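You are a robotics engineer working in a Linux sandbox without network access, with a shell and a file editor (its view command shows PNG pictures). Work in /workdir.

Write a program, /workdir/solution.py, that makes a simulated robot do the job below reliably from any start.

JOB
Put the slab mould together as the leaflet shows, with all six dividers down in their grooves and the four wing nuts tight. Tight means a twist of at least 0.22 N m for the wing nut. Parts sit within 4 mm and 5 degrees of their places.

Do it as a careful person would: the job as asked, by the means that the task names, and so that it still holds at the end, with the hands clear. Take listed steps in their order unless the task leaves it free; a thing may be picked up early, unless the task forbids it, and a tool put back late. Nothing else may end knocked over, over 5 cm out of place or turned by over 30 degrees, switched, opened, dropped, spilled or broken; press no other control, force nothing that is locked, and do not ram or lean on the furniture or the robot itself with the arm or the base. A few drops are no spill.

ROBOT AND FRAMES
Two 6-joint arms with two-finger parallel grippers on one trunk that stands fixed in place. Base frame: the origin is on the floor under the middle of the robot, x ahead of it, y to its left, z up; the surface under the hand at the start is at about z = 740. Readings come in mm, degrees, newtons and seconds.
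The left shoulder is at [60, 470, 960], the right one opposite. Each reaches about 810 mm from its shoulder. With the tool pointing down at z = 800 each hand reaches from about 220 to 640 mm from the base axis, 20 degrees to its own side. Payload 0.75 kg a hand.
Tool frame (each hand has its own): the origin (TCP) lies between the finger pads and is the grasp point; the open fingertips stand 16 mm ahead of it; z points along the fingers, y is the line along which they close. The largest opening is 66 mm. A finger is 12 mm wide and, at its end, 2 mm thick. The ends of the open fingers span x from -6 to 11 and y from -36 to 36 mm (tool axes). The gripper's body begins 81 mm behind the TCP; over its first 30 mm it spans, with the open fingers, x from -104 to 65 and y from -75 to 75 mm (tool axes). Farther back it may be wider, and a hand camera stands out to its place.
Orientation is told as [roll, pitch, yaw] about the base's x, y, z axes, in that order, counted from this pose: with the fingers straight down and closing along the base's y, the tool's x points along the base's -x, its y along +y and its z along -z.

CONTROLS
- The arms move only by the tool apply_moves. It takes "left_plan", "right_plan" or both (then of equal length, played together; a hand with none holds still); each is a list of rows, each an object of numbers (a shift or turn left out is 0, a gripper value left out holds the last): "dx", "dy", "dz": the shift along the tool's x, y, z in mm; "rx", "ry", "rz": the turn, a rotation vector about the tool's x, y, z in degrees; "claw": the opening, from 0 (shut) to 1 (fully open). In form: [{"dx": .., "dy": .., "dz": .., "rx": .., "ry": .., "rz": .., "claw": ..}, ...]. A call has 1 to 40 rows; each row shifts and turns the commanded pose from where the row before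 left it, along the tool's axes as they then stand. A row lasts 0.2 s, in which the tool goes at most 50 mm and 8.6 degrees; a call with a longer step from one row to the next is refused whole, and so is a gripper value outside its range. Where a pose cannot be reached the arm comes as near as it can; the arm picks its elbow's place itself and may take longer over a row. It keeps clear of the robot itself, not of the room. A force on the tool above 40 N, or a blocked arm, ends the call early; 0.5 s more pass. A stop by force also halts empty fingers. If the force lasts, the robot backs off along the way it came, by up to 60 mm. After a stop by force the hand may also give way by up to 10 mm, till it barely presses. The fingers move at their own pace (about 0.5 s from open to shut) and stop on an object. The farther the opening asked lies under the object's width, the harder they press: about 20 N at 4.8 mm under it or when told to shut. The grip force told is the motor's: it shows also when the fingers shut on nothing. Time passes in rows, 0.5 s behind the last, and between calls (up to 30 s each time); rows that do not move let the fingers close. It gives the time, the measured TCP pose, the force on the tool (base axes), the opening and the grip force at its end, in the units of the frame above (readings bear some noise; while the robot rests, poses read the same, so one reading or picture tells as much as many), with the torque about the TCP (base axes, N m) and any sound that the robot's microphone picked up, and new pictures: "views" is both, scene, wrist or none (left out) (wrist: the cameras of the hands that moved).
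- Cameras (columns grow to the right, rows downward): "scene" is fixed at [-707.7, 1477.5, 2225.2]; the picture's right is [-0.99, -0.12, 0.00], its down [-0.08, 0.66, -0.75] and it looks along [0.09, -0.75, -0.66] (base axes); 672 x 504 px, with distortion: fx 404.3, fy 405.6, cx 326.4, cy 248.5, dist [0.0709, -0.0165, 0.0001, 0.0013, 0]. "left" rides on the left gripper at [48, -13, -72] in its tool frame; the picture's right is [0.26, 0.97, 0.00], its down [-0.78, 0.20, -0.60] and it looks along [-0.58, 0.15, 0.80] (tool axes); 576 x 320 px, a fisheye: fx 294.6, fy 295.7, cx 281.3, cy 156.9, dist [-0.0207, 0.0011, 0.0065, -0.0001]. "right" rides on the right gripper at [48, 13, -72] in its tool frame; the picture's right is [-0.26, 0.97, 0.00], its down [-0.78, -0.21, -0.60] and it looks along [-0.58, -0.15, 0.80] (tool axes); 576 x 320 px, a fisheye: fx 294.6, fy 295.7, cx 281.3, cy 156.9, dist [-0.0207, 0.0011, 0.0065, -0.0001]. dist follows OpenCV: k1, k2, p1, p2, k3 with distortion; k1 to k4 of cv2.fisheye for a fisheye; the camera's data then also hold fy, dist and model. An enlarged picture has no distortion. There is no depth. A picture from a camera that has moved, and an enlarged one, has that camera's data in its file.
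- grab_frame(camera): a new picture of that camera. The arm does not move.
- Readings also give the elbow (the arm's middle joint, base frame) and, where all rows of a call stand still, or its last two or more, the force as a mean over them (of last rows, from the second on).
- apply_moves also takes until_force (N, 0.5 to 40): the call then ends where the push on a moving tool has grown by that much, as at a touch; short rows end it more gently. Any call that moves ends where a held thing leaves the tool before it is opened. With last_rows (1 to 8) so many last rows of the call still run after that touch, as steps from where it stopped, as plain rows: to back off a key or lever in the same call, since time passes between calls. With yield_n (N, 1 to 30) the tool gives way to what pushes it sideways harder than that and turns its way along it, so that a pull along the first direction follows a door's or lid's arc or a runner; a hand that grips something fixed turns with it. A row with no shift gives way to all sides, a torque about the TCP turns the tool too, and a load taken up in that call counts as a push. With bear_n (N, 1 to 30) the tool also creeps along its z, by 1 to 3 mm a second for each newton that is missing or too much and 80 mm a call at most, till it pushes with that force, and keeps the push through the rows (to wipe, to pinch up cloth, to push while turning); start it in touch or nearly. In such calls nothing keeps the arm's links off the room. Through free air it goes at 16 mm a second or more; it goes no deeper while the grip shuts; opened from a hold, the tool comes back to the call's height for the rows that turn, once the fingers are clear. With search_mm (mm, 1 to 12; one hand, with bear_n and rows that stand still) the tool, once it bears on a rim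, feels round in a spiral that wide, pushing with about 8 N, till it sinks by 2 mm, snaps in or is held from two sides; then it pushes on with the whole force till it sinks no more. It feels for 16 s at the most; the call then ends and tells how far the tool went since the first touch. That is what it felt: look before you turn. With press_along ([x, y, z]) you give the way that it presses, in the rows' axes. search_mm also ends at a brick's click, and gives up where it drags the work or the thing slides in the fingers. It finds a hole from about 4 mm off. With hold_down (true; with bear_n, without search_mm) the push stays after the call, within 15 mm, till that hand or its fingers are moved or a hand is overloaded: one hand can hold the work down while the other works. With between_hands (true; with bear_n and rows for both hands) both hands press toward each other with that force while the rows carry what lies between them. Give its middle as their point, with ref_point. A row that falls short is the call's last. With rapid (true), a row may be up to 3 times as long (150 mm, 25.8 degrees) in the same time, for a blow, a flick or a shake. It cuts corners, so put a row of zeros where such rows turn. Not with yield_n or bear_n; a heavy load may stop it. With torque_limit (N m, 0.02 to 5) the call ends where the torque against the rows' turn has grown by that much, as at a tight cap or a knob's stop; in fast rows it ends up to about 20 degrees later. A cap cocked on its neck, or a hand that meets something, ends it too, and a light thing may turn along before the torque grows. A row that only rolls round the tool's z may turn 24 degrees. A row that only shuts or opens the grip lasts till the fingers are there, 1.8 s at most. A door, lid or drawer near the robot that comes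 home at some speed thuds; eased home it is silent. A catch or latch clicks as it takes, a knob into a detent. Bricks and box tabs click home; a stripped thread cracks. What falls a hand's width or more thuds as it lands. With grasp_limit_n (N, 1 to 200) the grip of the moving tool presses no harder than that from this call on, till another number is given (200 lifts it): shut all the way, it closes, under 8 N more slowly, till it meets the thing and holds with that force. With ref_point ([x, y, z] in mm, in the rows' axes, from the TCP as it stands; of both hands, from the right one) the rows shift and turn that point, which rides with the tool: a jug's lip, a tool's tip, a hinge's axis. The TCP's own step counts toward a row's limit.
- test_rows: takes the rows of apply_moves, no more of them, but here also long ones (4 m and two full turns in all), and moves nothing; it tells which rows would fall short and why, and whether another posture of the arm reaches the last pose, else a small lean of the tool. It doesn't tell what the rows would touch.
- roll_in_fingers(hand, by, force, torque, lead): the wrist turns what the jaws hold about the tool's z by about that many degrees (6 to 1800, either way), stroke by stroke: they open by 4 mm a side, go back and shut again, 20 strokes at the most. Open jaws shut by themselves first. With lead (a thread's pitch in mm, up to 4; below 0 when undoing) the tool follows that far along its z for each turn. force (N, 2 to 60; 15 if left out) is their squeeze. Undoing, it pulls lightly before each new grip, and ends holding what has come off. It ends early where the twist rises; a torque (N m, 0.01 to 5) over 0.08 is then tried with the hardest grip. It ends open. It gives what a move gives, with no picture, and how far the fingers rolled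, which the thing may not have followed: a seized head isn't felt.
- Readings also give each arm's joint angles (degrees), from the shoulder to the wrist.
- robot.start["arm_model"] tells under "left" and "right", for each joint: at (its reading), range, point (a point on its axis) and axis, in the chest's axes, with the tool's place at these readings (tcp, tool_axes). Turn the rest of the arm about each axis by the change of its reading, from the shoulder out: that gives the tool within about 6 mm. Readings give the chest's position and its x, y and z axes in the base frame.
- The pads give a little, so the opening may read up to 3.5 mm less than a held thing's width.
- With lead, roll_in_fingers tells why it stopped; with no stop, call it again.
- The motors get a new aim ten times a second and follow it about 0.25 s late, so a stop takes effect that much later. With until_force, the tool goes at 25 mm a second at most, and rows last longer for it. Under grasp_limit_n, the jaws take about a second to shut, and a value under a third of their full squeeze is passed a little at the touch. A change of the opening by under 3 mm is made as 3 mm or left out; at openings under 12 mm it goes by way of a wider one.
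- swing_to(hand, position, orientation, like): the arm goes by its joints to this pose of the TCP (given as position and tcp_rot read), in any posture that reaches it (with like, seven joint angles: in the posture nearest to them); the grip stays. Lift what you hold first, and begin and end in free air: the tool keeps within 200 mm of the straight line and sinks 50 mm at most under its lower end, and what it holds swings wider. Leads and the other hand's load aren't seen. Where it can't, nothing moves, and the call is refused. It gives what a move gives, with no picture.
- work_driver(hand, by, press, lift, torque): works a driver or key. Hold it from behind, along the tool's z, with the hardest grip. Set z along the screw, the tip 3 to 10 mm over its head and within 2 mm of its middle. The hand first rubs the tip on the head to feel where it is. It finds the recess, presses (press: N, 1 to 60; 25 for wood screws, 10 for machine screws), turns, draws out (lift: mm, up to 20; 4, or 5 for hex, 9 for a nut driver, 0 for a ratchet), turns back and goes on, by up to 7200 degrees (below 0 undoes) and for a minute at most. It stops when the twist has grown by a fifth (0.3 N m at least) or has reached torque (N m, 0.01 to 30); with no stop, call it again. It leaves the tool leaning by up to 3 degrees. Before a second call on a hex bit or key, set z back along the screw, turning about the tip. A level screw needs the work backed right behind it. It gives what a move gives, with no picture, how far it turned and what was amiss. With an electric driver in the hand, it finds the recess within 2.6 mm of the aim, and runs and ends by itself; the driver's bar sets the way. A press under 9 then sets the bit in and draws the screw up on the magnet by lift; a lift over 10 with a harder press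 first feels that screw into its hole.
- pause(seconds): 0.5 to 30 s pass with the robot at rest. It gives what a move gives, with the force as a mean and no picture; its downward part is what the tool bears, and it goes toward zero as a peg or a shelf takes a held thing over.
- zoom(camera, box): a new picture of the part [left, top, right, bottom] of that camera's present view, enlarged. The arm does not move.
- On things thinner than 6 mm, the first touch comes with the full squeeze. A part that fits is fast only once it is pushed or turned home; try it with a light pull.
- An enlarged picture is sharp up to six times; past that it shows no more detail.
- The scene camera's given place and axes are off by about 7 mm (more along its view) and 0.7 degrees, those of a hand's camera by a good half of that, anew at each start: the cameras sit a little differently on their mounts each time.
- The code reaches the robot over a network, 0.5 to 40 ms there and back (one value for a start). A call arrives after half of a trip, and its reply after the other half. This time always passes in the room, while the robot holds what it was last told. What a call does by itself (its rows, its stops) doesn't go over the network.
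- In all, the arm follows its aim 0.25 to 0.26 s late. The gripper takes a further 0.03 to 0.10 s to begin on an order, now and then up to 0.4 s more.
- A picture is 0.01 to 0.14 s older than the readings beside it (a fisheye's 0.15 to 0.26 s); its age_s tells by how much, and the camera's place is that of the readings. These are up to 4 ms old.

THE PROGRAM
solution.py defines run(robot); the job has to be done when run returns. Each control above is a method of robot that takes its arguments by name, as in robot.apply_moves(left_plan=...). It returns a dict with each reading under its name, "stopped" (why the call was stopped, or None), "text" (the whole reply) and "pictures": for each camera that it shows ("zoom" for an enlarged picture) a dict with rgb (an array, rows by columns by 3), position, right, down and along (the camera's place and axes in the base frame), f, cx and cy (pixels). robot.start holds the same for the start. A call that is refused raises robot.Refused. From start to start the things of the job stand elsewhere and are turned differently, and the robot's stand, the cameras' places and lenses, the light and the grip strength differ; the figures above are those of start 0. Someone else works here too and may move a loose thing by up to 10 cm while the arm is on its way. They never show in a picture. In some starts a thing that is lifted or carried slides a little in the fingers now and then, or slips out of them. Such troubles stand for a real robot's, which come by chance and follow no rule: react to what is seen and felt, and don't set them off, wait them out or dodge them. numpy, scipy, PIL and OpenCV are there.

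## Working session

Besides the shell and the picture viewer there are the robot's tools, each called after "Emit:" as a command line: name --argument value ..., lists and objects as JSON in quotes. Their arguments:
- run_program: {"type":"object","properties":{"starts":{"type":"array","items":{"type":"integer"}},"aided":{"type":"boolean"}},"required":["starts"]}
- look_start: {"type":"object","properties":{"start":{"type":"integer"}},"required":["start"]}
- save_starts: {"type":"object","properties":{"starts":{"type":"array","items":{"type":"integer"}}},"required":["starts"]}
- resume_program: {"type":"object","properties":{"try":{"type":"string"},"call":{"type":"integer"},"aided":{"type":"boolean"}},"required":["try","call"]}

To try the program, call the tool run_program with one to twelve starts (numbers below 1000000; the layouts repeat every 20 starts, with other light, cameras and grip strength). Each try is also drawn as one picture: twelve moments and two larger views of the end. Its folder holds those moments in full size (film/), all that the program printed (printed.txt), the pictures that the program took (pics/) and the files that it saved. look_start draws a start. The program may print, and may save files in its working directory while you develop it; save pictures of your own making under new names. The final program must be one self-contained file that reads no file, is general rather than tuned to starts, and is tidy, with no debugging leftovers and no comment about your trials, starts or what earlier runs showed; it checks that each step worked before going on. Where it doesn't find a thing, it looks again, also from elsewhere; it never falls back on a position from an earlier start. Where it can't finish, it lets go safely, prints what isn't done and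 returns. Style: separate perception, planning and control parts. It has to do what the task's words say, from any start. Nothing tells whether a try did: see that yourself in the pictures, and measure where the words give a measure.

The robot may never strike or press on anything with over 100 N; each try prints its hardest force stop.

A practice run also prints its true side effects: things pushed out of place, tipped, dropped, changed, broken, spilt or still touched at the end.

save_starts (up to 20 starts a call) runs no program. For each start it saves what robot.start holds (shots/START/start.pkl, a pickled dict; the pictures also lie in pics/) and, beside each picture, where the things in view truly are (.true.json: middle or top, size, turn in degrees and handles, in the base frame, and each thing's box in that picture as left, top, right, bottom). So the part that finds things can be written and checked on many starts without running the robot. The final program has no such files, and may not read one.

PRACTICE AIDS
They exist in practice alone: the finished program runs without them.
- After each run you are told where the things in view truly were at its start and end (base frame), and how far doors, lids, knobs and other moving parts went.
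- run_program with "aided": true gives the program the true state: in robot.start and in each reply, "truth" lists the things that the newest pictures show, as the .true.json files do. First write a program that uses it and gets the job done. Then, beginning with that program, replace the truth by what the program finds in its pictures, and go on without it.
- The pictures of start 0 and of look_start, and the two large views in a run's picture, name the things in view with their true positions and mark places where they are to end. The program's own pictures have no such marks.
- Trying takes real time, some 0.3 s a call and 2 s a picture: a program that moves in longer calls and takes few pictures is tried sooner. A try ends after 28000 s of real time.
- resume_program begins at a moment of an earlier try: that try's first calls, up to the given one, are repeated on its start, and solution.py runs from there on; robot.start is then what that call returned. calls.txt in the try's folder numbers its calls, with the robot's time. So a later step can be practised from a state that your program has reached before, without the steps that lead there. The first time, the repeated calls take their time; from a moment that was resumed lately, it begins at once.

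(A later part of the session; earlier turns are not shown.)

```bash
cd /workdir; cat src/c_arm.py src/d_belief.py src/e_vision.py
```

```text
# ----------------------------------------------------------------------------
# Geometry: the arms
# ----------------------------------------------------------------------------

TOOL_DOWN = rot_y(180)
COMPLIANCE = 1 / (np.array([75.0, 480.0, 400.0, 40.0, 90.0, 11.0]) * RAD)


def read_pose(reply, hand):
    roll, pitch, yaw = reply[hand + "_tcp_rot"]
    return shift(*reply[hand + "_position"]) @ rot_z(yaw) @ rot_y(pitch) @ rot_x(roll) @ TOOL_DOWN


def tool_pose(point, heading, lean=0.0):
    """The tool with its camera looking along a heading, the fingers leaning that way by lean."""
    return shift(*point) @ rot_z(heading) @ rot_y(-lean) @ TOOL_DOWN


class Arm:
    """Waist, shoulder and elbow, then a spherical wrist."""

    def __init__(self, start, hand):
        model = start["arm_model"][hand]
        points = np.array(model["point"]) + np.round(start["chest position"])
        self.shoulder = points[1]
        self.mirror = np.sign(model["axis"][0][2])
        upper = points[3] - points[1]
        self.upper, self.fore = norm(upper), norm(points[5] - points[3])
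        self.tool = norm(np.subtract(model["tcp"], model["point"][5]))
        heading = rot_z(self.mirror * model["at"][0])[:3, 0]
        self.crook = np.arctan2(upper @ heading, upper[2]) / RAD - model["at"][1]
        self.low, self.high = np.delete(np.array(model["range"]), 2, 0).T
        self.reach = self.upper + self.fore
        self.hand = hand

    def read(self, reply):
        """The joint readings, refined by the finer reading of the tool's pose."""
        q = np.delete(np.array(reply[self.hand + "_joint angles"], float), 2)
        T = self.forward(q)
        J = np.linalg.solve(adjoint(T), self.twists(q))
        miss = to_vector(inv(T) @ read_pose(reply, self.hand))
        return q + np.linalg.solve(J.T @ J + 0.02 * np.eye(6), J.T @ miss)

    def frames(self, q):
        """The frame behind each joint, and the tool's."""
        waist = shift(*self.shoulder) @ rot_z(self.mirror * q[0])
        upper = waist @ rot_y(q[1] + self.crook)
        fore = upper @ shift(z=self.upper) @ rot_y(q[2] - self.crook)
        roll = fore @ shift(z=self.fore) @ rot_z(self.mirror * q[3])
        wrist = roll @ rot_y(q[4])
        return waist, upper, fore, roll, wrist, wrist @ rot_z(self.mirror * q[5]) @ shift(z=self.tool)

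    def forward(self, q):
        return self.frames(q)[-1]

    def twists(self, q):
        """The tool's twist about the world's origin for a degree of each joint."""
        frames = np.array(self.frames(q))
        axes = np.array([T[:3, 1] if k in (1, 2, 4) else self.mirror * T[:3, 2] for k, T in enumerate(frames)])
        return np.r_[np.cross(frames[:, :3, 3], axes).T, axes.T] * RAD

    def stretch(self, T):
        """How far the wrist is from the shoulder."""
        return norm(T[:3, 3] - self.tool * T[:3, 2] - self.shoulder)

    def inverse(self, T):
        """Joint angles with the elbow up and the wrist bent down; None beyond reach."""
        w = T[:3, 3] - self.tool * T[:3, 2] - self.shoulder
        cosine = (w @ w - self.upper ** 2 - self.fore ** 2) / (2 * self.upper * self.fore)
        if abs(cosine) >= 1:
            return None
        bend = np.arccos(cosine)
        heading = np.arctan2(w[1], w[0]) / RAD
        lean = (np.arctan2(np.hypot(w[0], w[1]), w[2])
                - np.arctan2(self.fore * np.sin(bend), self.upper + self.fore * cosine)) / RAD
        M = (rot_z(heading) @ rot_y(lean + bend / RAD))[:3, :3].T @ T[:3, :3]
        return np.array([self.mirror * heading, lean - self.crook, bend / RAD + self.crook,
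                         self.mirror * np.arctan2(M[1, 2], M[0, 2]) / RAD, np.arccos(np.clip(M[2, 2], -1, 1)) / RAD,
                         self.mirror * np.arctan2(M[2, 1], -M[2, 0]) / RAD])

    def yielding(self, q, force):
        """How far the joints give way when the tool exerts this force."""
        if force is None:
            return np.zeros(6)
        wrench = np.r_[force, np.cross(self.forward(q)[:3, 3], force)]
        return COMPLIANCE * (wrench @ self.twists(q)) / RAD / 1000

    def load(self, q):
        """Gravity's moment on each joint, for a unit weight at each of three places along the arm."""
        frames = self.frames(q)
        places = [frames[2][:3, 3], frames[3][:3, 3], apply(frames[5], (-10, 0, -110))]
        twists = self.twists(q) / RAD
        moments = np.array([-(twists[:3].T + np.cross(twists[3:].T, p))[:, 2] for p in places]) / 300
        moments[0, 2:] = 0
        return moments


# ----------------------------------------------------------------------------
# Perception: what is believed about the things and the arms' errors
# ----------------------------------------------------------------------------

OFFSET_SPREAD = np.array([1.5, 1.5, 1.5, 3.0, 2.5, 3.0])
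SAG_MEAN = np.zeros(4)
SAG_SPREAD = np.array([1.0, 1.0, 1.5, 1.5])
SLACK_SPREAD = np.array([0.3, 0.3, 0.3, 0.5, 0.5, 0.5])
MOUNT_SPREAD = (3.0, 3.0, 3.0, 0.4, 0.4, 0.4)


class Body:
    """A thing, its pose in its parent's frame (a body, a hand or None) and its rows in the state."""

    def __init__(self, kind, rows):
        self.kind, self.rows = kind, rows
        self.mesh = MESHES.get(kind)
        self.parent, self.local, self.known = None, np.eye(4), False


class Belief:
    """One Gaussian over the arms' joint errors, the cameras' mounts and all poses."""

    def __init__(self, start):
        self.arms = {hand: Arm(start, hand) for hand in HANDS}
        self.mean, self.cov = np.zeros(0), np.zeros((0, 0))
        self.bodies, self.rows, self.joints, self.gap = {}, {}, {}, {}
        self.front, self.back, self.failed_grips = 200.0, 1000.0, []
        for hand in HANDS:
            self.rows[hand] = self._grow(np.r_[OFFSET_SPREAD, SAG_SPREAD, SLACK_SPREAD])
            self.mean[self.rows[hand][6:10]] = SAG_MEAN
            self.joints[hand] = self.arms[hand].read(start)
            mount = inv(read_pose(start, hand)) @ camera_pose(start["pictures"][hand])
            self.put(hand + " camera", "camera", hand, mount, MOUNT_SPREAD)
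            self.put(hand + " palm", "palm", hand, np.eye(4), np.zeros(6))
        self.follow(start)

    def _grow(self, spread):
        rows = len(self.mean) + np.arange(len(spread))
        self.mean = np.r_[self.mean, np.zeros(len(spread))]
        self.cov = np.pad(self.cov, (0, len(spread)))
        self.cov[rows, rows] = np.square(spread)
        return rows

    def put(self, name, kind, parent, local, spread):
        """Start a body's estimate afresh."""
        if name not in self.bodies:
            self.bodies[name] = Body(kind, self._grow(np.zeros(6)))
        body = self.bodies[name]
        body.parent, body.local, body.known = parent, local, True
        self.cov[body.rows, :] = self.cov[:, body.rows] = 0
        self.cov[body.rows, body.rows] = np.square(spread)

    def put_as_seen(self, name, kind, T, camera, spread):
        """Start the estimate of a thing on a level surface that shares the error of the camera that saw it."""
        self.put(name, kind, None, T, np.zeros(6))
        eye, twist = self.frame(camera)
        ray = (T - eye)[:3, 3]
        moved = twist[:3] + np.cross(twist[3:].T, T[:3, 3]).T
        moved -= np.outer(ray, moved[2] / ray[2])
        change = np.eye(len(self.mean))
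        change[self.bodies[name].rows] = np.r_[T[:3, :3].T @ moved, np.outer(T[2, :3], twist[5] / RAD)]
        self.cov = change @ self.cov @ change.T
        self.loosen(name, spread)

    def loosen(self, name, spread, about=(0, 0, 0)):
        """Allow for an unseen motion of the body, in its own axes, that turns it about one of its points."""
        rows = self.bodies[name].rows
        root = np.linalg.solve(adjoint(np.eye(4)), adjoint(shift(*about))) * spread
        self.cov[np.ix_(rows, rows)] += root @ root.T

    def forget(self, name):
        """Count a body as lost; its pose stays the last one known."""
        self.attach(name, None)
        self.bodies[name].known = False

    def children(self, name):
        return [other for other, body in self.bodies.items() if body.parent == name and body.known]

    def copy(self):
        """A belief of its own, to try an idea on."""
        twin = copy.copy(self)
        twin.mean, twin.cov, twin.joints, twin.gap = self.mean.copy(), self.cov.copy(), {**self.joints}, {**self.gap}
        twin.bodies = {name: copy.copy(body) for name, body in self.bodies.items()}
        return twin

    def adopt(self, twin):
        vars(self).update(vars(twin))

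    def attach(self, name, parent):
        """Let the body ride with another parent from now on, where it is."""
        body = self.bodies[name]
        T, twist = self.frame(name)
        above, above_twist = self.frame(parent)
        change = np.eye(len(self.mean))
        change[body.rows] = np.linalg.solve(adjoint(T), twist - above_twist)
        self.cov = change @ self.cov @ change.T
        body.parent, body.local = parent, inv(above) @ T

    def follow(self, reply):
        """Take new readings: a joint that has moved has a new share of slack."""
        for hand in HANDS:
            q = self.arms[hand].read(reply)
            keep = np.exp(-np.abs(q - self.joints[hand]) / 6.0 - 0.002)
            rows = self.rows[hand][10:]
            self.mean[rows] *= keep
            self.cov[rows, :] *= keep[:, None]
            self.cov[:, rows] *= keep
            self.cov[rows, rows] += (1 - keep ** 2) * SLACK_SPREAD ** 2
            self.joints[hand], self.gap[hand] = q, reply[hand + "_finger_gap"]
            for sign, kind in ((1, "finger+"), (-1, "finger-")):
                self.put(f"{hand} {kind}", kind, hand, shift(y=sign * self.gap[hand] / 2), (0, 0.1, 0, 0, 0, 0))

    def error_terms(self, hand, q):
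        """How the joints' true angles depart from the readings q, per unit of the arm's rows."""
        load = self.arms[hand].load(q)
        sag = np.zeros((6, 4))
        sag[1:5] = np.diag([0.4 * load[0, 1] + 0.3 * load[1, 1] + 0.5 * load[2, 1],
                            0.4 * load[1, 2] + 0.6 * load[2, 2], 3 * load[2, 3], 3 * load[2, 4]])
        return np.c_[np.eye(6), sag, np.eye(6)]

    def true_joints(self, hand, q):
        return q + self.error_terms(hand, q) @ self.mean[self.rows[hand]]

    def readings_for(self, hand, T):
        """What the joints read when the tool truly has this pose; None beyond reach."""
        true = q = self.arms[hand].inverse(T)
        if true is not None:
            q = 2 * true - self.true_joints(hand, true)
        return q

    def frame(self, name, step=None):
        """World pose of a body or hand, and its twist per unit of each state; step: a trial change."""
        twist = np.zeros((6, len(self.mean)))
        if name is None:
            return np.eye(4), twist
        if name in HANDS:
            rows, q = self.rows[name], self.joints[name]
            terms = self.error_terms(name, q)
            q = q + terms @ (self.mean[rows] + (0 if step is None else step[rows]))
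            twist[:, rows] = self.arms[name].twists(q) @ terms
            return self.arms[name].forward(q), twist
        body = self.bodies[name]
        above, twist = self.frame(body.parent, step)
        T = above @ body.local
        if step is not None:
            T = T @ to_pose(step[body.rows])
        twist[:, body.rows] += adjoint(T)
        return T, twist

    def pose(self, name):
        if name is None:
            return np.eye(4)
        if name in HANDS:
            return self.arms[name].forward(self.true_joints(name, self.joints[name]))
        return self.pose(self.bodies[name].parent) @ self.bodies[name].local

    def doubt(self, name, other=None):
        """Standard deviations of a body's pose against another's, in its own axes."""
        T, twist = self.frame(name)
        J = np.linalg.solve(adjoint(T), twist - self.frame(other)[1])
        return np.sqrt(np.maximum(np.diag(J @ self.cov @ J.T), 0))

    def commit(self, step, cov):
        self.mean += step
        self.cov = (cov + cov.T) / 2
        for body in self.bodies.values():
            body.local = body.local @ to_pose(step[body.rows])
            self.mean[body.rows] = 0

    def carrier(self, name):
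        """The hand that a body rides with, if any."""
        while name is not None and name not in HANDS:
            name = self.bodies[name].parent
        return name

    def visible(self):
        """The bodies with a mesh whose place is known."""
        return [name for name, body in self.bodies.items() if body.known and body.mesh is not None
                and (body.parent not in self.bodies or self.bodies[body.parent].known)]


# ----------------------------------------------------------------------------
# Perception: fitting the meshes' edges to pictures
# ----------------------------------------------------------------------------

TABLE_TONE = tones(MATERIALS["table"][0])


def camera_pose(picture):
    u, _, vt = np.linalg.svd(np.c_[picture["right"], picture["down"], picture["along"]])
    T = shift(*picture["position"])
    T[:3, :3] = u @ vt
    return T


class View:
    """A picture with its lens."""

    def __init__(self, picture, camera):
        self.camera = camera + " camera"
        self.rgb = np.asarray(picture["rgb"])
        self.size = np.array(self.rgb.shape[1::-1])
        self.focal = np.array([picture["f"], picture.get("fy", picture["f"])])
        self.centre = np.array([picture["cx"], picture["cy"]])
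        self.model, self.dist = picture.get("model"), picture.get("dist")
        self.level = max(np.percentile(self.rgb[::4, ::4, 1], 75), 4.0)
        self.tones = tones(self.rgb, max(0.08 * self.level, 4.0))

    def project(self, points):
        """Pixels of points that are given in the camera's frame."""
        xy, z, k = points[..., :2], points[..., 2:], self.dist
        if self.model == "fisheye":
            r = norm(xy)[..., None] + 1e-9
            t = np.minimum(np.arctan2(r, z), 1.5)
            flat = xy / r * t * (1 + t ** 2 * (k[0] + t ** 2 * (k[1] + t ** 2 * (k[2] + t ** 2 * k[3]))))
        else:
            flat = xy / np.maximum(z, 1e-3)
            if k is not None:
                r2 = np.minimum((flat ** 2).sum(-1, keepdims=True), 2.0)
                x, y = flat[..., :1], flat[..., 1:]
                flat = flat * (1 + r2 * (k[0] + r2 * (k[1] + r2 * k[4]))) + np.concatenate(
                    [2 * k[2] * x * y + k[3] * (r2 + 2 * x * x), k[2] * (r2 + 2 * y * y) + 2 * k[3] * x * y], -1)
        return flat * self.focal + self.centre

    def inside(self, pixels, border=2):
        return ((pixels > border) & (pixels < self.size - 1 - border)).all(-1)

    def read(self, pixels, image=None):
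        """The picture's tones at these pixels (rows by columns by 2)."""
        return cv2.remap(self.tones if image is None else image, pixels.astype(np.float32), None,
                         cv2.INTER_LINEAR, borderMode=cv2.BORDER_REPLICATE)


def cast(origin, rays, placed):
    """Distance to, expected tone of and index of the first of the placed (mesh, pose) on each ray."""
    depth = np.full(len(rays), 1e5)
    tone = np.tile(TABLE_TONE, (len(rays), 1))
    owner = np.full(len(rays), -1)
    for index, (mesh, T) in enumerate(placed):
        eye, local = (origin - T[:3, 3]) @ T[:3, :3], rays @ T[:3, :3]
        with np.errstate(divide="ignore", invalid="ignore"):
            t0, t1 = (mesh.low - eye) / local, (mesh.high - eye) / local
        enter, leave = np.minimum(t0, t1).max(1), np.maximum(t0, t1).min(1)
        near = np.flatnonzero((enter <= leave) & (leave > 0) & (enter < depth))
        facing = np.flatnonzero(((mesh.tris[:, 0] - eye) * mesh.normals).sum(1) < -1e-6)
        if not len(near) or not len(facing):
            continue
        tris, normals, local = mesh.tris[facing] - eye, mesh.normals[facing], local[near]
        hit = np.ones((len(near), len(facing)), bool)
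        for k in range(3):
            hit &= local @ np.cross(tris[:, k], tris[:, (k + 1) % 3]).T <= 0
        distance = np.where(hit, (tris[:, 0] * normals).sum(1) / np.minimum(local @ normals.T, -1e-9), 1e6)
        first = distance.argmin(1)
        distance = distance[np.arange(len(near)), first]
        nearer = distance < depth[near]
        near, first = near[nearer], facing[first[nearer]]
        depth[near], owner[near] = distance[nearer], index
        tone[near] = mesh.tri_look[first, :3]
        tone[near, 0] -= mesh.tri_look[first, 3] * (1 - np.clip(mesh.normals[first] @ T[2, :3], 0, 1))
    return depth, tone, owner


class Edges:
    """Points on the edges that a view should show, with the contrast expected across each."""

    def __init__(self, view, frames, meshes, sought, spacing):
        camera, camera_twist = frames[view.camera]
        back, origin = inv(camera), camera[:3, 3]
        rows = [np.zeros((0, 9))]
        for index, name in enumerate(meshes):
            if name not in sought:
                continue
            T, s = back @ frames[name][0], meshes[name].samples
            sight = s[:, :3] - inv(T)[:3, 3]
            s = s[np.minimum((sight * s[:, 6:9]).sum(1), (sight * s[:, 9:12]).sum(1)) < 0]
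            points, along = apply(T, s[:, :3]), s[:, 3:6] @ T[:3, :3].T
            pixels = view.project(points)
            pitch = norm(view.project(points + 0.1 * along) - pixels) * 10 + 1e-6
            every = 2.0 ** np.clip(np.round(np.log2(spacing / pitch)), 0, 6)
            keep = view.inside(pixels, 4) & (points[:, 2] > 15) & (s[:, 14] % every == 0) & (pitch > 0.15)
            rows.append(np.c_[points, along, s[:, 12], index * 1000 + s[:, 13], np.full(len(s), index)][keep])
        rows = np.concatenate(rows)
        points = rows[:, :3]
        pixels = view.project(points)
        slope = np.stack([view.project(points + d) - pixels for d in 0.01 * np.eye(3)], -1) * 100
        tangent = unit(np.einsum("nij,nj->ni", slope, rows[:, 3:6]))
        normal = np.c_[-tangent[:, 1], tangent[:, 0]]
        gradient = np.einsum("ni,nij->nj", normal, slope) @ camera[:3, :3].T
        world = apply(camera, points)
        pixel_step = gradient / (gradient ** 2).sum(1, keepdims=True)
        rays = unit(world - origin + np.array([-2.2, -0.15, 0.15, 2.2])[:, None, None] * pixel_step)
        placed = [(mesh, frames[name][0]) for name, mesh in meshes.items()]
        depth, tone, owner = cast(origin, rays.reshape(-1, 3), placed)
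        depth, tone, owner = depth.reshape(4, -1), tone.reshape(4, -1, 3), owner.reshape(4, -1)
        contrast = tone[2] - tone[1]
        keep = ((depth[1:3].max(0) > norm(world - origin) - 0.6) & (owner[1:3] == rows[:, 8]).any(0)
                & (norm(contrast) > 0.13) & (norm(tone[0] - tone[1]) < 0.12) & (norm(tone[3] - tone[2]) < 0.12))
        names = np.array(list(meshes))
        self.view, self.name, self.edge = view, names[rows[keep, 8].astype(int)], rows[keep, 7].astype(int)
        self.pixels, self.normal, self.tangent = pixels[keep], normal[keep], tangent[keep]
        self.world, self.contrast, self.scale = world[keep], contrast[keep], norm(gradient[keep])
        self.blur = rows[keep, 6] * self.scale
        screw = np.c_[gradient, np.cross(world, gradient)][keep]
        self.jacobian = np.zeros((len(screw), camera_twist.shape[1]))
        for name in set(self.name):
            self.jacobian[self.name == name] = screw[self.name == name] @ (frames[name][1] - camera_twist)

    def peaks(self, reach, count):
        """Offsets along the normals, and strengths, of the best edges of the expected kind."""
        if not len(self.pixels):
            return np.zeros((0, count)), np.zeros((0, count))
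        steps = np.arange(-reach - 3, reach + 4)
        line = self.pixels[:, None] + steps[:, None] * self.normal[:, None]
        profile = sum(self.view.read(line + k * self.tangent[:, None]) for k in (-1.6, 0, 1.6)) / 3
        slope = ndimage.gaussian_filter1d(profile, 0.9, axis=1, order=1) * 3.0
        answer = np.einsum("nkc,nc->nk", slope, unit(self.contrast))
        before, here, after = answer[:, :-2], answer[:, 1:-1], answer[:, 2:]
        agreement = np.clip(here / (norm(slope[:, 1:-1]) + 1e-6), 0, 1)
        enough = 0.3 * norm(self.contrast)[:, None]
        strength = np.where((here > before) & (here >= after) & (here > 0.04) & self.view.inside(line[:, 1:-1]),
                            agreement ** 2 * here ** 2 / (here ** 2 + enough ** 2), 0)
        offset = steps[1:-1] + 0.5 * (after - before) / np.maximum(2 * here - before - after, 1e-6)
        best = np.argsort(-strength, 1)[:, :count]
        return np.take_along_axis(offset, best, 1).clip(-reach - 3, reach + 3), np.take_along_axis(strength, best, 1)

    def weights(self):
        """Points on one edge share its bias, so many of them count for little more than a few."""
        _, which, counts = np.unique(self.edge, return_inverse=True, return_counts=True)
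        return 1 / (0.4 ** 2 + counts[which] * (0.1 ** 2 + self.blur ** 2))


def pull(offsets, strengths, predicted, width):
    """Where the peaks within about a width draw each point, and how surely."""
    w = strengths * np.exp(-0.5 * ((offsets - predicted[..., None]) / width[..., None]) ** 2)
    total = w.sum(-1)
    return (w * offsets).sum(-1) / (total + 1e-9), total / (total + 0.15), w.max(-1)


def align(A, start, offsets, strengths, weights, blur, reach, tries):
    """Find z near zero (unit prior) so that A (z - start) meets the peaks. Gives z and the points' weights."""
    values, vectors = np.linalg.eigh(A.T @ A)
    basis = vectors[:, values > 4e-4]
    B, here = (A @ basis).astype(np.float32), A @ start
    offsets, strengths = (offsets + here[:, None]).astype(np.float32), strengths.astype(np.float32)
    size = basis.shape[1]
    z = np.random.default_rng(0).normal(size=(tries, size)) * np.linspace(0.3, 1.2, tries)[:, None]
    z[0] = start @ basis
    final = np.hypot(0.8, blur).astype(np.float32)
    width = max(reach / (5.0 if tries > 1 else 3.0), 1.0)
    for stage in range(14):
        widths = np.maximum(width, final)
        target, sure, best = pull(offsets, strengths, z @ B.T, widths)
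        if stage >= 3 and len(z) > 3:
            order = np.argsort(-(best.sum(1) - 0.5 * (z ** 2).sum(1)))[:max(3, len(z) * 2 // 3)]
            z, target, sure = z[order], target[order], sure[order]
        w = sure * weights / (1 + weights * 4 * (widths - final) ** 2)
        H = (w[:, None, :].astype(np.float32) * B.T) @ B + np.eye(size)
        z = np.linalg.solve(H, ((w * target) @ B)[..., None])[..., 0]
        width *= 0.75
    best = pull(offsets, strengths, z @ B.T, final)[2]
    k = np.argmax(best.sum(1) - 0.5 * (z ** 2).sum(1))
    return basis @ z[k], w[k], pull(offsets, strengths, B @ z[k], 1.5 * final)[2]


class Fit:
    """The change of the belief that best explains some views, and how well each body then shows."""

    def __init__(self, belief, views, sought=None, tries=60):
        self.belief = belief
        meshes = {name: belief.bodies[name].mesh for name in belief.visible()}
        sought = set(meshes if sought is None else sought)
        values, vectors = np.linalg.eigh(belief.cov)
        root = vectors[:, values > 1e-10] * np.sqrt(values[values > 1e-10])
        z = np.zeros(root.shape[1])
        self.step, self.cov, self.seen, self.surprise, self.score = root @ z, belief.cov, {}, 0.0, 0.0
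        reach = None
        for stage in range(5):
            frames = {name: belief.frame(name, root @ z) for name in [*meshes, *(v.camera for v in views)]}
            self.edges = [Edges(view, frames, meshes, sought, 6.0 if stage else 9.0) for view in views]
            A = np.concatenate([e.jacobian for e in self.edges]) @ root
            if len(A) < 8:
                return
            wide = stage == 0 or reach > 12
            if stage == 0:
                reach = int(np.clip(2.5 * np.percentile(norm(A), 90), 5, 60))
            else:
                reach = max(4, reach // 3)
            offsets, strengths = (np.concatenate(x) for x in zip(*(e.peaks(reach, 3 + reach // 10)
                                                                   for e in self.edges)))
            found, w, match = align(A, z, offsets, strengths, np.concatenate([e.weights() for e in self.edges]),
                                    np.concatenate([e.blur for e in self.edges]), reach,
                                    tries if stage == 0 and reach > 5 else 1)
            moved, z = np.percentile(np.abs(A @ (found - z)), 95), found
            if moved < 1.0 and not wide:
                break
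        self.step, self.surprise, self.match, self.score = root @ z, z @ z, match, match.sum()
        self.cov = root @ np.linalg.solve(np.eye(len(z)) + (A.T * w) @ A, root.T)
        names = np.concatenate([e.name for e in self.edges])
        self.seen = {name: (int((names == name).sum()), float((match[names == name] > 0.25).mean()))
                     for name in set(names)}

    def commit(self):
        self.belief.commit(self.step, self.cov)
```

```bash
cd /workdir; cat src/m_drive.py src/n_hands.py src/p_haul.py
```

```text
# ----------------------------------------------------------------------------
# Control: moving the hands in the believed world
# ----------------------------------------------------------------------------

PLAY = np.array([0.26, 0.55, 0.36, 0.06, 0.04, 0.24])
ROW_KEYS = ("dx", "dy", "dz", "rx", "ry", "rz")


class Trouble(Exception):
    """A step that did not work."""


class Moved(Trouble):
    """A thing that is not where it was believed to be."""

    def __init__(self, name):
        super().__init__(f"the {name} is not where it was")
        self.name = name


class Dropped(Trouble):
    """A part that has left the fingers."""

    def __init__(self, name):
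        super().__init__(f"the {name} has slipped out of the hand")
        self.name = name


class Driver:
    """Keeps each arm's aim ahead of its goal by the droop and friction that the readings show."""

    def __init__(self, robot, belief):
        self.robot, self.belief, self.reply = robot, belief, robot.start
        self.goal = {hand: belief.joints[hand].copy() for hand in HANDS}
        self.lead = {hand: np.zeros(6) for hand in HANDS}
        self.drag = {hand: np.zeros(6) for hand in HANDS}
        self.aim = {hand: read_pose(robot.start, hand) for hand in HANDS}
        self.adrift = set(HANDS)

    def note(self, reply):
        self.reply = reply
        self.belief.follow(reply)
        return reply

    def anchor(self, hand):
        """Give the arm the aim that is kept here as an absolute one, so that the two agree."""
        aim = self.aim[hand]
        turn = Rotation.from_matrix((aim @ TOOL_DOWN)[:3, :3]).as_euler("xyz", degrees=True)
        self.adrift.discard(hand)
        try:
            self.note(self.robot.swing_to(hand=hand, position=aim[:3, 3].tolist(), orientation=turn.tolist(),
                                          like=list(self.reply[hand + "_joint angles"])))
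        except self.robot.Refused:
            return
        self.rebase(hand)

    def rebase(self, hand):
        """Take the place where the arm has come to rest as its goal."""
        self.lead[hand] = self.lead[hand] + self.goal[hand] - self.belief.joints[hand]
        self.goal[hand] = self.belief.joints[hand].copy()

    def intended(self, hand):
        """Where the hand would be if nothing held it back."""
        return self.belief.arms[hand].forward(self.belief.true_joints(hand, self.goal[hand]))

    def line(self, hand, *poses):
        """Readings along straight lines from the intended pose through these poses."""
        path, start = [self.goal[hand]], self.intended(hand)
        for end in poses:
            step = to_vector(inv(start) @ end)
            count = int(max(norm(step[:3]) / 12, norm(step[3:]) / 4)) + 1
            for k in range(1, count + 1):
                q = self.belief.readings_for(hand, blend(start, end, k / count))
                if q is None:
                    raise Trouble(f"the {hand} hand can't reach far enough")
                q[5] = path[-1][5] + wrap(q[5] - path[-1][5])
                path.append(q)
            start = end

    def timing(self, paths, speed, turn):
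        """The readings wanted in each row, easing in and out."""
        spans = {}
        for hand, path in paths.items():
            poses = [self.belief.arms[hand].forward(q) for q in path]
            steps = np.array([to_vector(inv(A) @ B) for A, B in zip(poses, poses[1:])])
            spans[hand] = np.r_[0, np.cumsum(np.maximum(norm(steps[:, :3]) / speed, norm(steps[:, 3:]) / turn) + 1e-9)]
        longest = max(span[-1] for span in spans.values())
        count = int(np.ceil(longest + min(longest, 1.4)))
        pace = np.minimum(np.minimum(np.arange(1, count + 1) * 0.6, np.arange(count, 0, -1) * 0.45), 1)
        share = np.cumsum(pace) / pace.sum()
        return {hand: np.array([np.interp(share * spans[hand][-1], spans[hand], joint) for joint in path.T]).T
                for hand, path in paths.items()}

    def move(self, paths, speed=36.0, turn=7.0, **how):
        return self.play(self.timing(paths, speed, turn), **how)

    def play(self, goals, claws=None, rest=2, touching=False, push=None, **options):
        """Send one row for each goal. push: hand -> force that it is to exert through these rows."""
        claws = claws or {}
        count = max([len(rows) for rows in goals.values()] + [0]) + rest
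        plans, rapid = {}, False
        for hand in {*goals, *claws}:
            arm, rows = self.belief.arms[hand], []
            for q in goals.get(hand, []):
                drag = np.clip(self.drag[hand] + (q - self.goal[hand]) / 0.04, -1, 1)
                self.lead[hand] = self.lead[hand] + PLAY * (drag - self.drag[hand])
                self.goal[hand], self.drag[hand] = q, drag
                T = arm.forward(q + self.lead[hand] + arm.yielding(q, (push or {}).get(hand)))
                step = to_vector(inv(self.aim[hand]) @ T)
                rapid |= norm(step[:3]) > 49.5 or norm(step[3:]) > 8.5
                rows.append(dict(zip(ROW_KEYS, map(float, step))))
                self.aim[hand] = T
            rows += [{"dx": 0.0} for _ in range(count - len(rows))]
            if hand in claws:
                rows[0]["claw"] = float(np.clip(claws[hand] / MAX_GAP, 0, 1))
            plans[hand + "_plan"] = rows
        if rapid:
            options["rapid"] = True
        for first in range(0, count, 40):
            if not self.send({key: rows[first:first + 40] for key, rows in plans.items()}, options):
                for hand in {*goals, *claws}:
                    self.lose_aim(hand)
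                return False
        if not touching:
            for hand in goals:
                self.rebase(hand)
        return True

    def send(self, plans, options):
        """True if the rows ran to their end."""
        try:
            reply = self.note(self.robot.apply_moves(**plans, **options))
        except self.robot.Refused:
            return False
        return not reply["stopped"] and "out of reach" not in reply["text"]

    def roll(self, hand, rows, **options):
        """Send rows that only work the grip or roll the tool about its axis. True if they ran to their end."""
        if not self.send({hand + "_plan": rows}, options):
            self.lose_aim(hand)
            return False
        angle = sum(row.get("rz", 0) for row in rows)
        self.aim[hand] = self.aim[hand] @ rot_z(angle)
        self.goal[hand] = self.goal[hand] + self.belief.arms[hand].mirror * angle * np.eye(6)[5]
        self.rebase(hand)
        return True

    def lose_aim(self, hand):
        """After a stop the arm goes on from about where it stands."""
        self.aim[hand], self.goal[hand] = read_pose(self.reply, hand), self.belief.joints[hand].copy()
        self.adrift.add(hand)

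    def go(self, hand, *poses, claw=None, **how):
        return self.move({hand: self.line(hand, *poses)}, claws=None if claw is None else {hand: claw}, **how)

    def shiver(self, hand, poses):
        """Go through these poses, one in each row, in touch with something."""
        rows = [self.belief.readings_for(hand, T) for T in poses]
        if any(q is None for q in rows):
            raise Trouble(f"the {hand} hand can't reach far enough")
        self.play({hand: unwound([self.goal[hand], *rows])[1:]}, touching=True)

    def lag(self, hand):
        """How far the hand is held back from its intended place."""
        return (self.belief.pose(hand) - self.intended(hand))[:3, 3]

    def grip(self, hand, opening, rest=4):
        self.play({}, {hand: opening}, rest)
        return self.belief.gap[hand]
# ----------------------------------------------------------------------------
# Control: looking, travelling and settling
# ----------------------------------------------------------------------------

BEARING_FORCE = 8.0


class Hands(Driver):
    """The driver with eyes."""

    def __init__(self, robot, belief):
        super().__init__(robot, belief)
        self.lens = {hand: View(robot.start["pictures"][hand], hand) for hand in HANDS}
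        for hand, view in self.lens.items():
            Fit(belief, [view], [hand + " finger+", hand + " finger-"]).commit()
            self.anchor(hand)

    def play(self, *rows, **how):
        """Move, and make sure that the hands still hold their parts."""
        done = super().play(*rows, **how)
        for hand in HANDS:
            name = self.load_of(hand)
            if name and self.belief.gap[hand] < 0.35 * THICKNESS.get(self.belief.bodies[name].kind, HUB_HEIGHT):
                self.belief.forget(name)
                raise Dropped(name)
        return done

    def view(self, hand):
        return View(self.robot.grab_frame(camera=hand)["pictures"][hand], hand)

    def close_up(self, hand, point, radius):
        """An enlarged view of what lies within a radius of a point."""
        lens = self.lens[hand]
        local = apply(inv(self.belief.pose(lens.camera)), point)
        half = np.clip(radius * lens.focal[0] / norm(local), 48, lens.size[1] / 2 - 1)
        centre = np.clip(lens.project(local), half, lens.size - 1 - half)
        box = [float(x) for x in (*(centre - half), *(centre + half))]
        return View(self.robot.zoom(camera=hand, box=box)["pictures"]["zoom"], hand)

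    def see(self, *views, only=None):
        """Update the belief from views, unless they show that the base or a holder has been moved."""
        boards = [name for name in SLOTS if name in self.belief.visible() and only in (None, name)]
        sought = only and [name for root in (only, *HANDS) for name in family(self.belief, root)]
        fit = Fit(self.belief, views, sought)
        if any(amiss(fit, board) for board in boards):
            for board in boards:
                self.belief.loosen(board, (6, 6, 0, 0, 0, 2))
            fit = Fit(self.belief, views, sought)
        for board in boards:
            if amiss(fit, board):
                raise Moved(board)
        fit.commit()
        return fit

    def look(self, hand):
        return self.see(self.view(hand))

    def load_of(self, hand):
        """The name of the part that a hand holds, or None."""
        return next((name for name in self.belief.children(hand) if self.belief.bodies[name].kind in LOOSE), None)

    def load_points(self, hand, pitch):
        """Points on what a hand holds, in the tool's frame."""
        body = self.belief.bodies.get(self.load_of(hand))
        return np.zeros((0, 3)) if body is None else apply(body.local, body_points(body.mesh, pitch))

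    def crosses(self, hand, path):
        """Whether a path comes too near the other arm."""
        other, load = OTHER[hand], self.load_points(hand, 50)
        there = arm_balls(self.belief, other, self.goal[other], self.load_points(other, 50))
        gaps = [balls_apart(arm_balls(self.belief, hand, q, load), there) for q in path]
        return min(gaps) < min(10, gaps[0] - 10)

    def travel(self, targets, claws=None, wary=True):
        """Take hands over everything on the table to new poses."""
        gentle = any(self.load_of(hand) for hand in targets)
        floor = Room(self.belief).tops.max() + (24 if gentle else 16)
        paths = {}
        for hand, T in targets.items():
            if ease(self.belief, hand, T) < -5:
                raise Trouble(f"a place is out of the {hand} hand's reach")
            points = np.r_[hand_points(self.belief.gap[hand]), self.load_points(hand, 16)]
            paths[hand] = route(self.belief, hand, self.goal[hand], T, points, floor)
            if wary and len(targets) == 1 and self.crosses(hand, paths[hand]):
                self.park(OTHER[hand])
        if not self.move(paths, speed=28.0 if gentle else 36.0, claws=claws):
            raise Trouble("an arm was stopped on its way")
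        for hand in self.adrift & set(targets):
            if self.belief.pose(hand)[2, 3] > floor + 60:
                self.anchor(hand)

    def park(self, *hands):
        targets = {hand: tool_pose((290, self.belief.arms[hand].shoulder[1], 980), 0) for hand in hands}
        targets = {hand: T for hand, T in targets.items() if norm((T - self.belief.pose(hand))[:3, 3]) > 30}
        if targets:
            self.travel(targets, {hand: MAX_GAP for hand in targets if not self.load_of(hand)}, wary=False)

    def nearer(self, point):
        return min(HANDS, key=lambda hand: norm(self.belief.arms[hand].shoulder - point))

    def view_of(self, hand, point, distance, swerve=0, leans=STEEP):
        """Go to look at a point from a distance, heading this far off the line from the shoulder."""
        ahead = bearing(self.belief.arms[hand].shoulder, point)
        for share, lean, far in itertools.product((1, 0.6, 0.3, 0), (leans, STEEP, FLAT), (distance, min(distance, 270))):
            T = viewpoint(self.belief, hand, point, far, ahead + share * swerve, lean)
            if ease(self.belief, hand, T) > 0:
                break
        self.travel({hand: T}, None if self.load_of(hand) else {hand: MAX_GAP})
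        return self.view(hand)

    def attend(self, hand, point):
        """Bring the idle hand to where it watches the other one's work at a point."""
        heading = -68 * np.sign(self.belief.arms[hand].shoulder[1])
        T = viewpoint(self.belief, hand, point, 430, heading, (16, 22, 10, 28, 34))
        if norm((T - self.belief.pose(hand))[:3, 3]) > 55 or self.belief.gap[hand] < MAX_GAP - 5:
            self.travel({hand: T}, {hand: MAX_GAP})
            self.look(hand)

    def miss(self, hand, T):
        """The shift and turn, in world axes, that would take the hand to a pose."""
        now = self.belief.pose(hand)
        return np.r_[(T - now)[:3, 3], now[:3, :3] @ to_vector(inv(now) @ T)[3:]]

    def bears(self, hand):
        """Whether a hand at rest presses on something under it."""
        return self.reply[hand + "_ft_force"][2] > BEARING_FORCE

    def settle(self, hand, T, within=1.0, tries=4, upright=1.5):
        """Nudge the hand till it reads as being at a pose. upright: the slack in height.

        Where it meets something, it stays just above that. Gives how much too high it stays.
        """
        stayed = 0.0
        for attempt in range(tries + 1):
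            miss = self.miss(hand, shift(z=stayed) @ T)
            if self.bears(hand):
                stayed += max(-miss[2], 0) + 0.8
            elif attempt == tries or norm(miss[:2]) < within and abs(miss[2]) < upright and norm(miss[3:]) < 0.6 * within:
                break
            self.go(hand, shift(z=stayed) @ T, rest=1)
        return stayed

    def approach(self, hand, T, within=1.2, rise=26.0):
        """Come down to a pose among other things, lining up this high above it first."""
        above = raised(T, rise)
        self.go(hand, above, rest=1)
        self.settle(hand, above, 2.0, upright=5)
        if self.go(hand, T, speed=14, touching=True, rest=1) and self.lag(hand)[2] < 13:
            self.rebase(hand)
            if self.settle(hand, T, within) < 4.5 and self.miss(hand, T)[2] > -4.5:
                return
        self.go(hand, above, speed=14)
        raise Trouble(f"the {hand} hand met something on its way down")

    def retreat(self, hand):
        """Lift a hand, with the part that it holds, out from among the things. An empty one opens first."""
        if not self.load_of(hand) and 1.5 < self.belief.gap[hand] < 22:
            self.grip(hand, self.belief.gap[hand] + 14)
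        points = np.r_[hand_points(self.belief.gap[hand]), self.load_points(hand, 16)]
        rise = Room(self.belief).tops.max() + 16 - apply(self.belief.pose(hand), points)[:, 2].min()
        if rise > 0:
            self.withdraw(hand, rise, speed=10)

    def withdraw(self, hand, rise, speed=15.0):
        """Go straight up from where the hand is, as far as its reach allows."""
        self.go(hand, pulled_in(self.belief.arms[hand], shift(z=rise) @ self.belief.pose(hand)), speed=speed)
# ----------------------------------------------------------------------------
# Control: hauling the base
# ----------------------------------------------------------------------------

STUD_WIDTH, HAUL_FORCE = 6.0, 3.5


def haul(hands, path, grips):
    """Take two studs and draw the base along the places (x, y, yaw) of a path."""
    belief = hands.belief

    def poses():
        T = belief.pose("base")
        return {hand: stud_grip((*T[:2, 3], yaw_of(T)), *grips[hand]) for hand in HANDS}

    hands.park(*HANDS)
    hands.travel({hand: shift(z=60) @ T for hand, T in poses().items()}, dict.fromkeys(HANDS, 44))
    for hand in HANDS:
        hands.look(hand)
    for hand, T in poses().items():
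        hands.approach(hand, T, 1.5)
    hands.play({}, dict.fromkeys(HANDS, 0), 4)
    held = all(abs(belief.gap[hand] - STUD_WIDTH) < 2.5 for hand in HANDS)
    if held:
        before = {hand: inv(belief.pose(hand)) @ belief.pose("base") @ shift(*grips[hand][0], STUD_GRIP_Z)
                  for hand in HANDS}
        for part in np.array_split(path[1:], len(path) // 9 + 1):
            targets = {hand: [stud_grip(place, *grips[hand]) for place in part] for hand in HANDS}
            push = {hand: HAUL_FORCE * unit((targets[hand][-1] - hands.intended(hand))[:3, 3]) for hand in HANDS}
            if not hands.move({hand: hands.line(hand, *targets[hand]) for hand in HANDS}, speed=7, touching=True,
                              push=push, rest=0):
                break
        a, b = (np.array([*grips[hand][0], 0]) for hand in HANDS)
        p, q = ((belief.pose(hand) @ before[hand])[:3, 3] for hand in HANDS)
        T = planar(*(p + q)[:2] / 2, TABLE_Z, bearing(p, q) - bearing(a, b)) @ shift(*-(a + b) / 2)
        belief.put("base", "base", None, T, (4, 4, 0, 0, 0, 1.5))
        hands.move({hand: hands.line(hand, belief.pose(hand)) for hand in HANDS}, touching=True, rest=0)
    hands.play({}, dict.fromkeys(HANDS, 44), 3)
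    hands.move({hand: hands.line(hand, pulled_in(belief.arms[hand], shift(z=80) @ belief.pose(hand))) for hand in HANDS})
    belief.loosen("base", (1.5, 1.5, 0, 0, 0, 0.5))
    for hand in HANDS:
        hands.look(hand)
    if not held:
        raise Trouble("a hand missed its stud")
```

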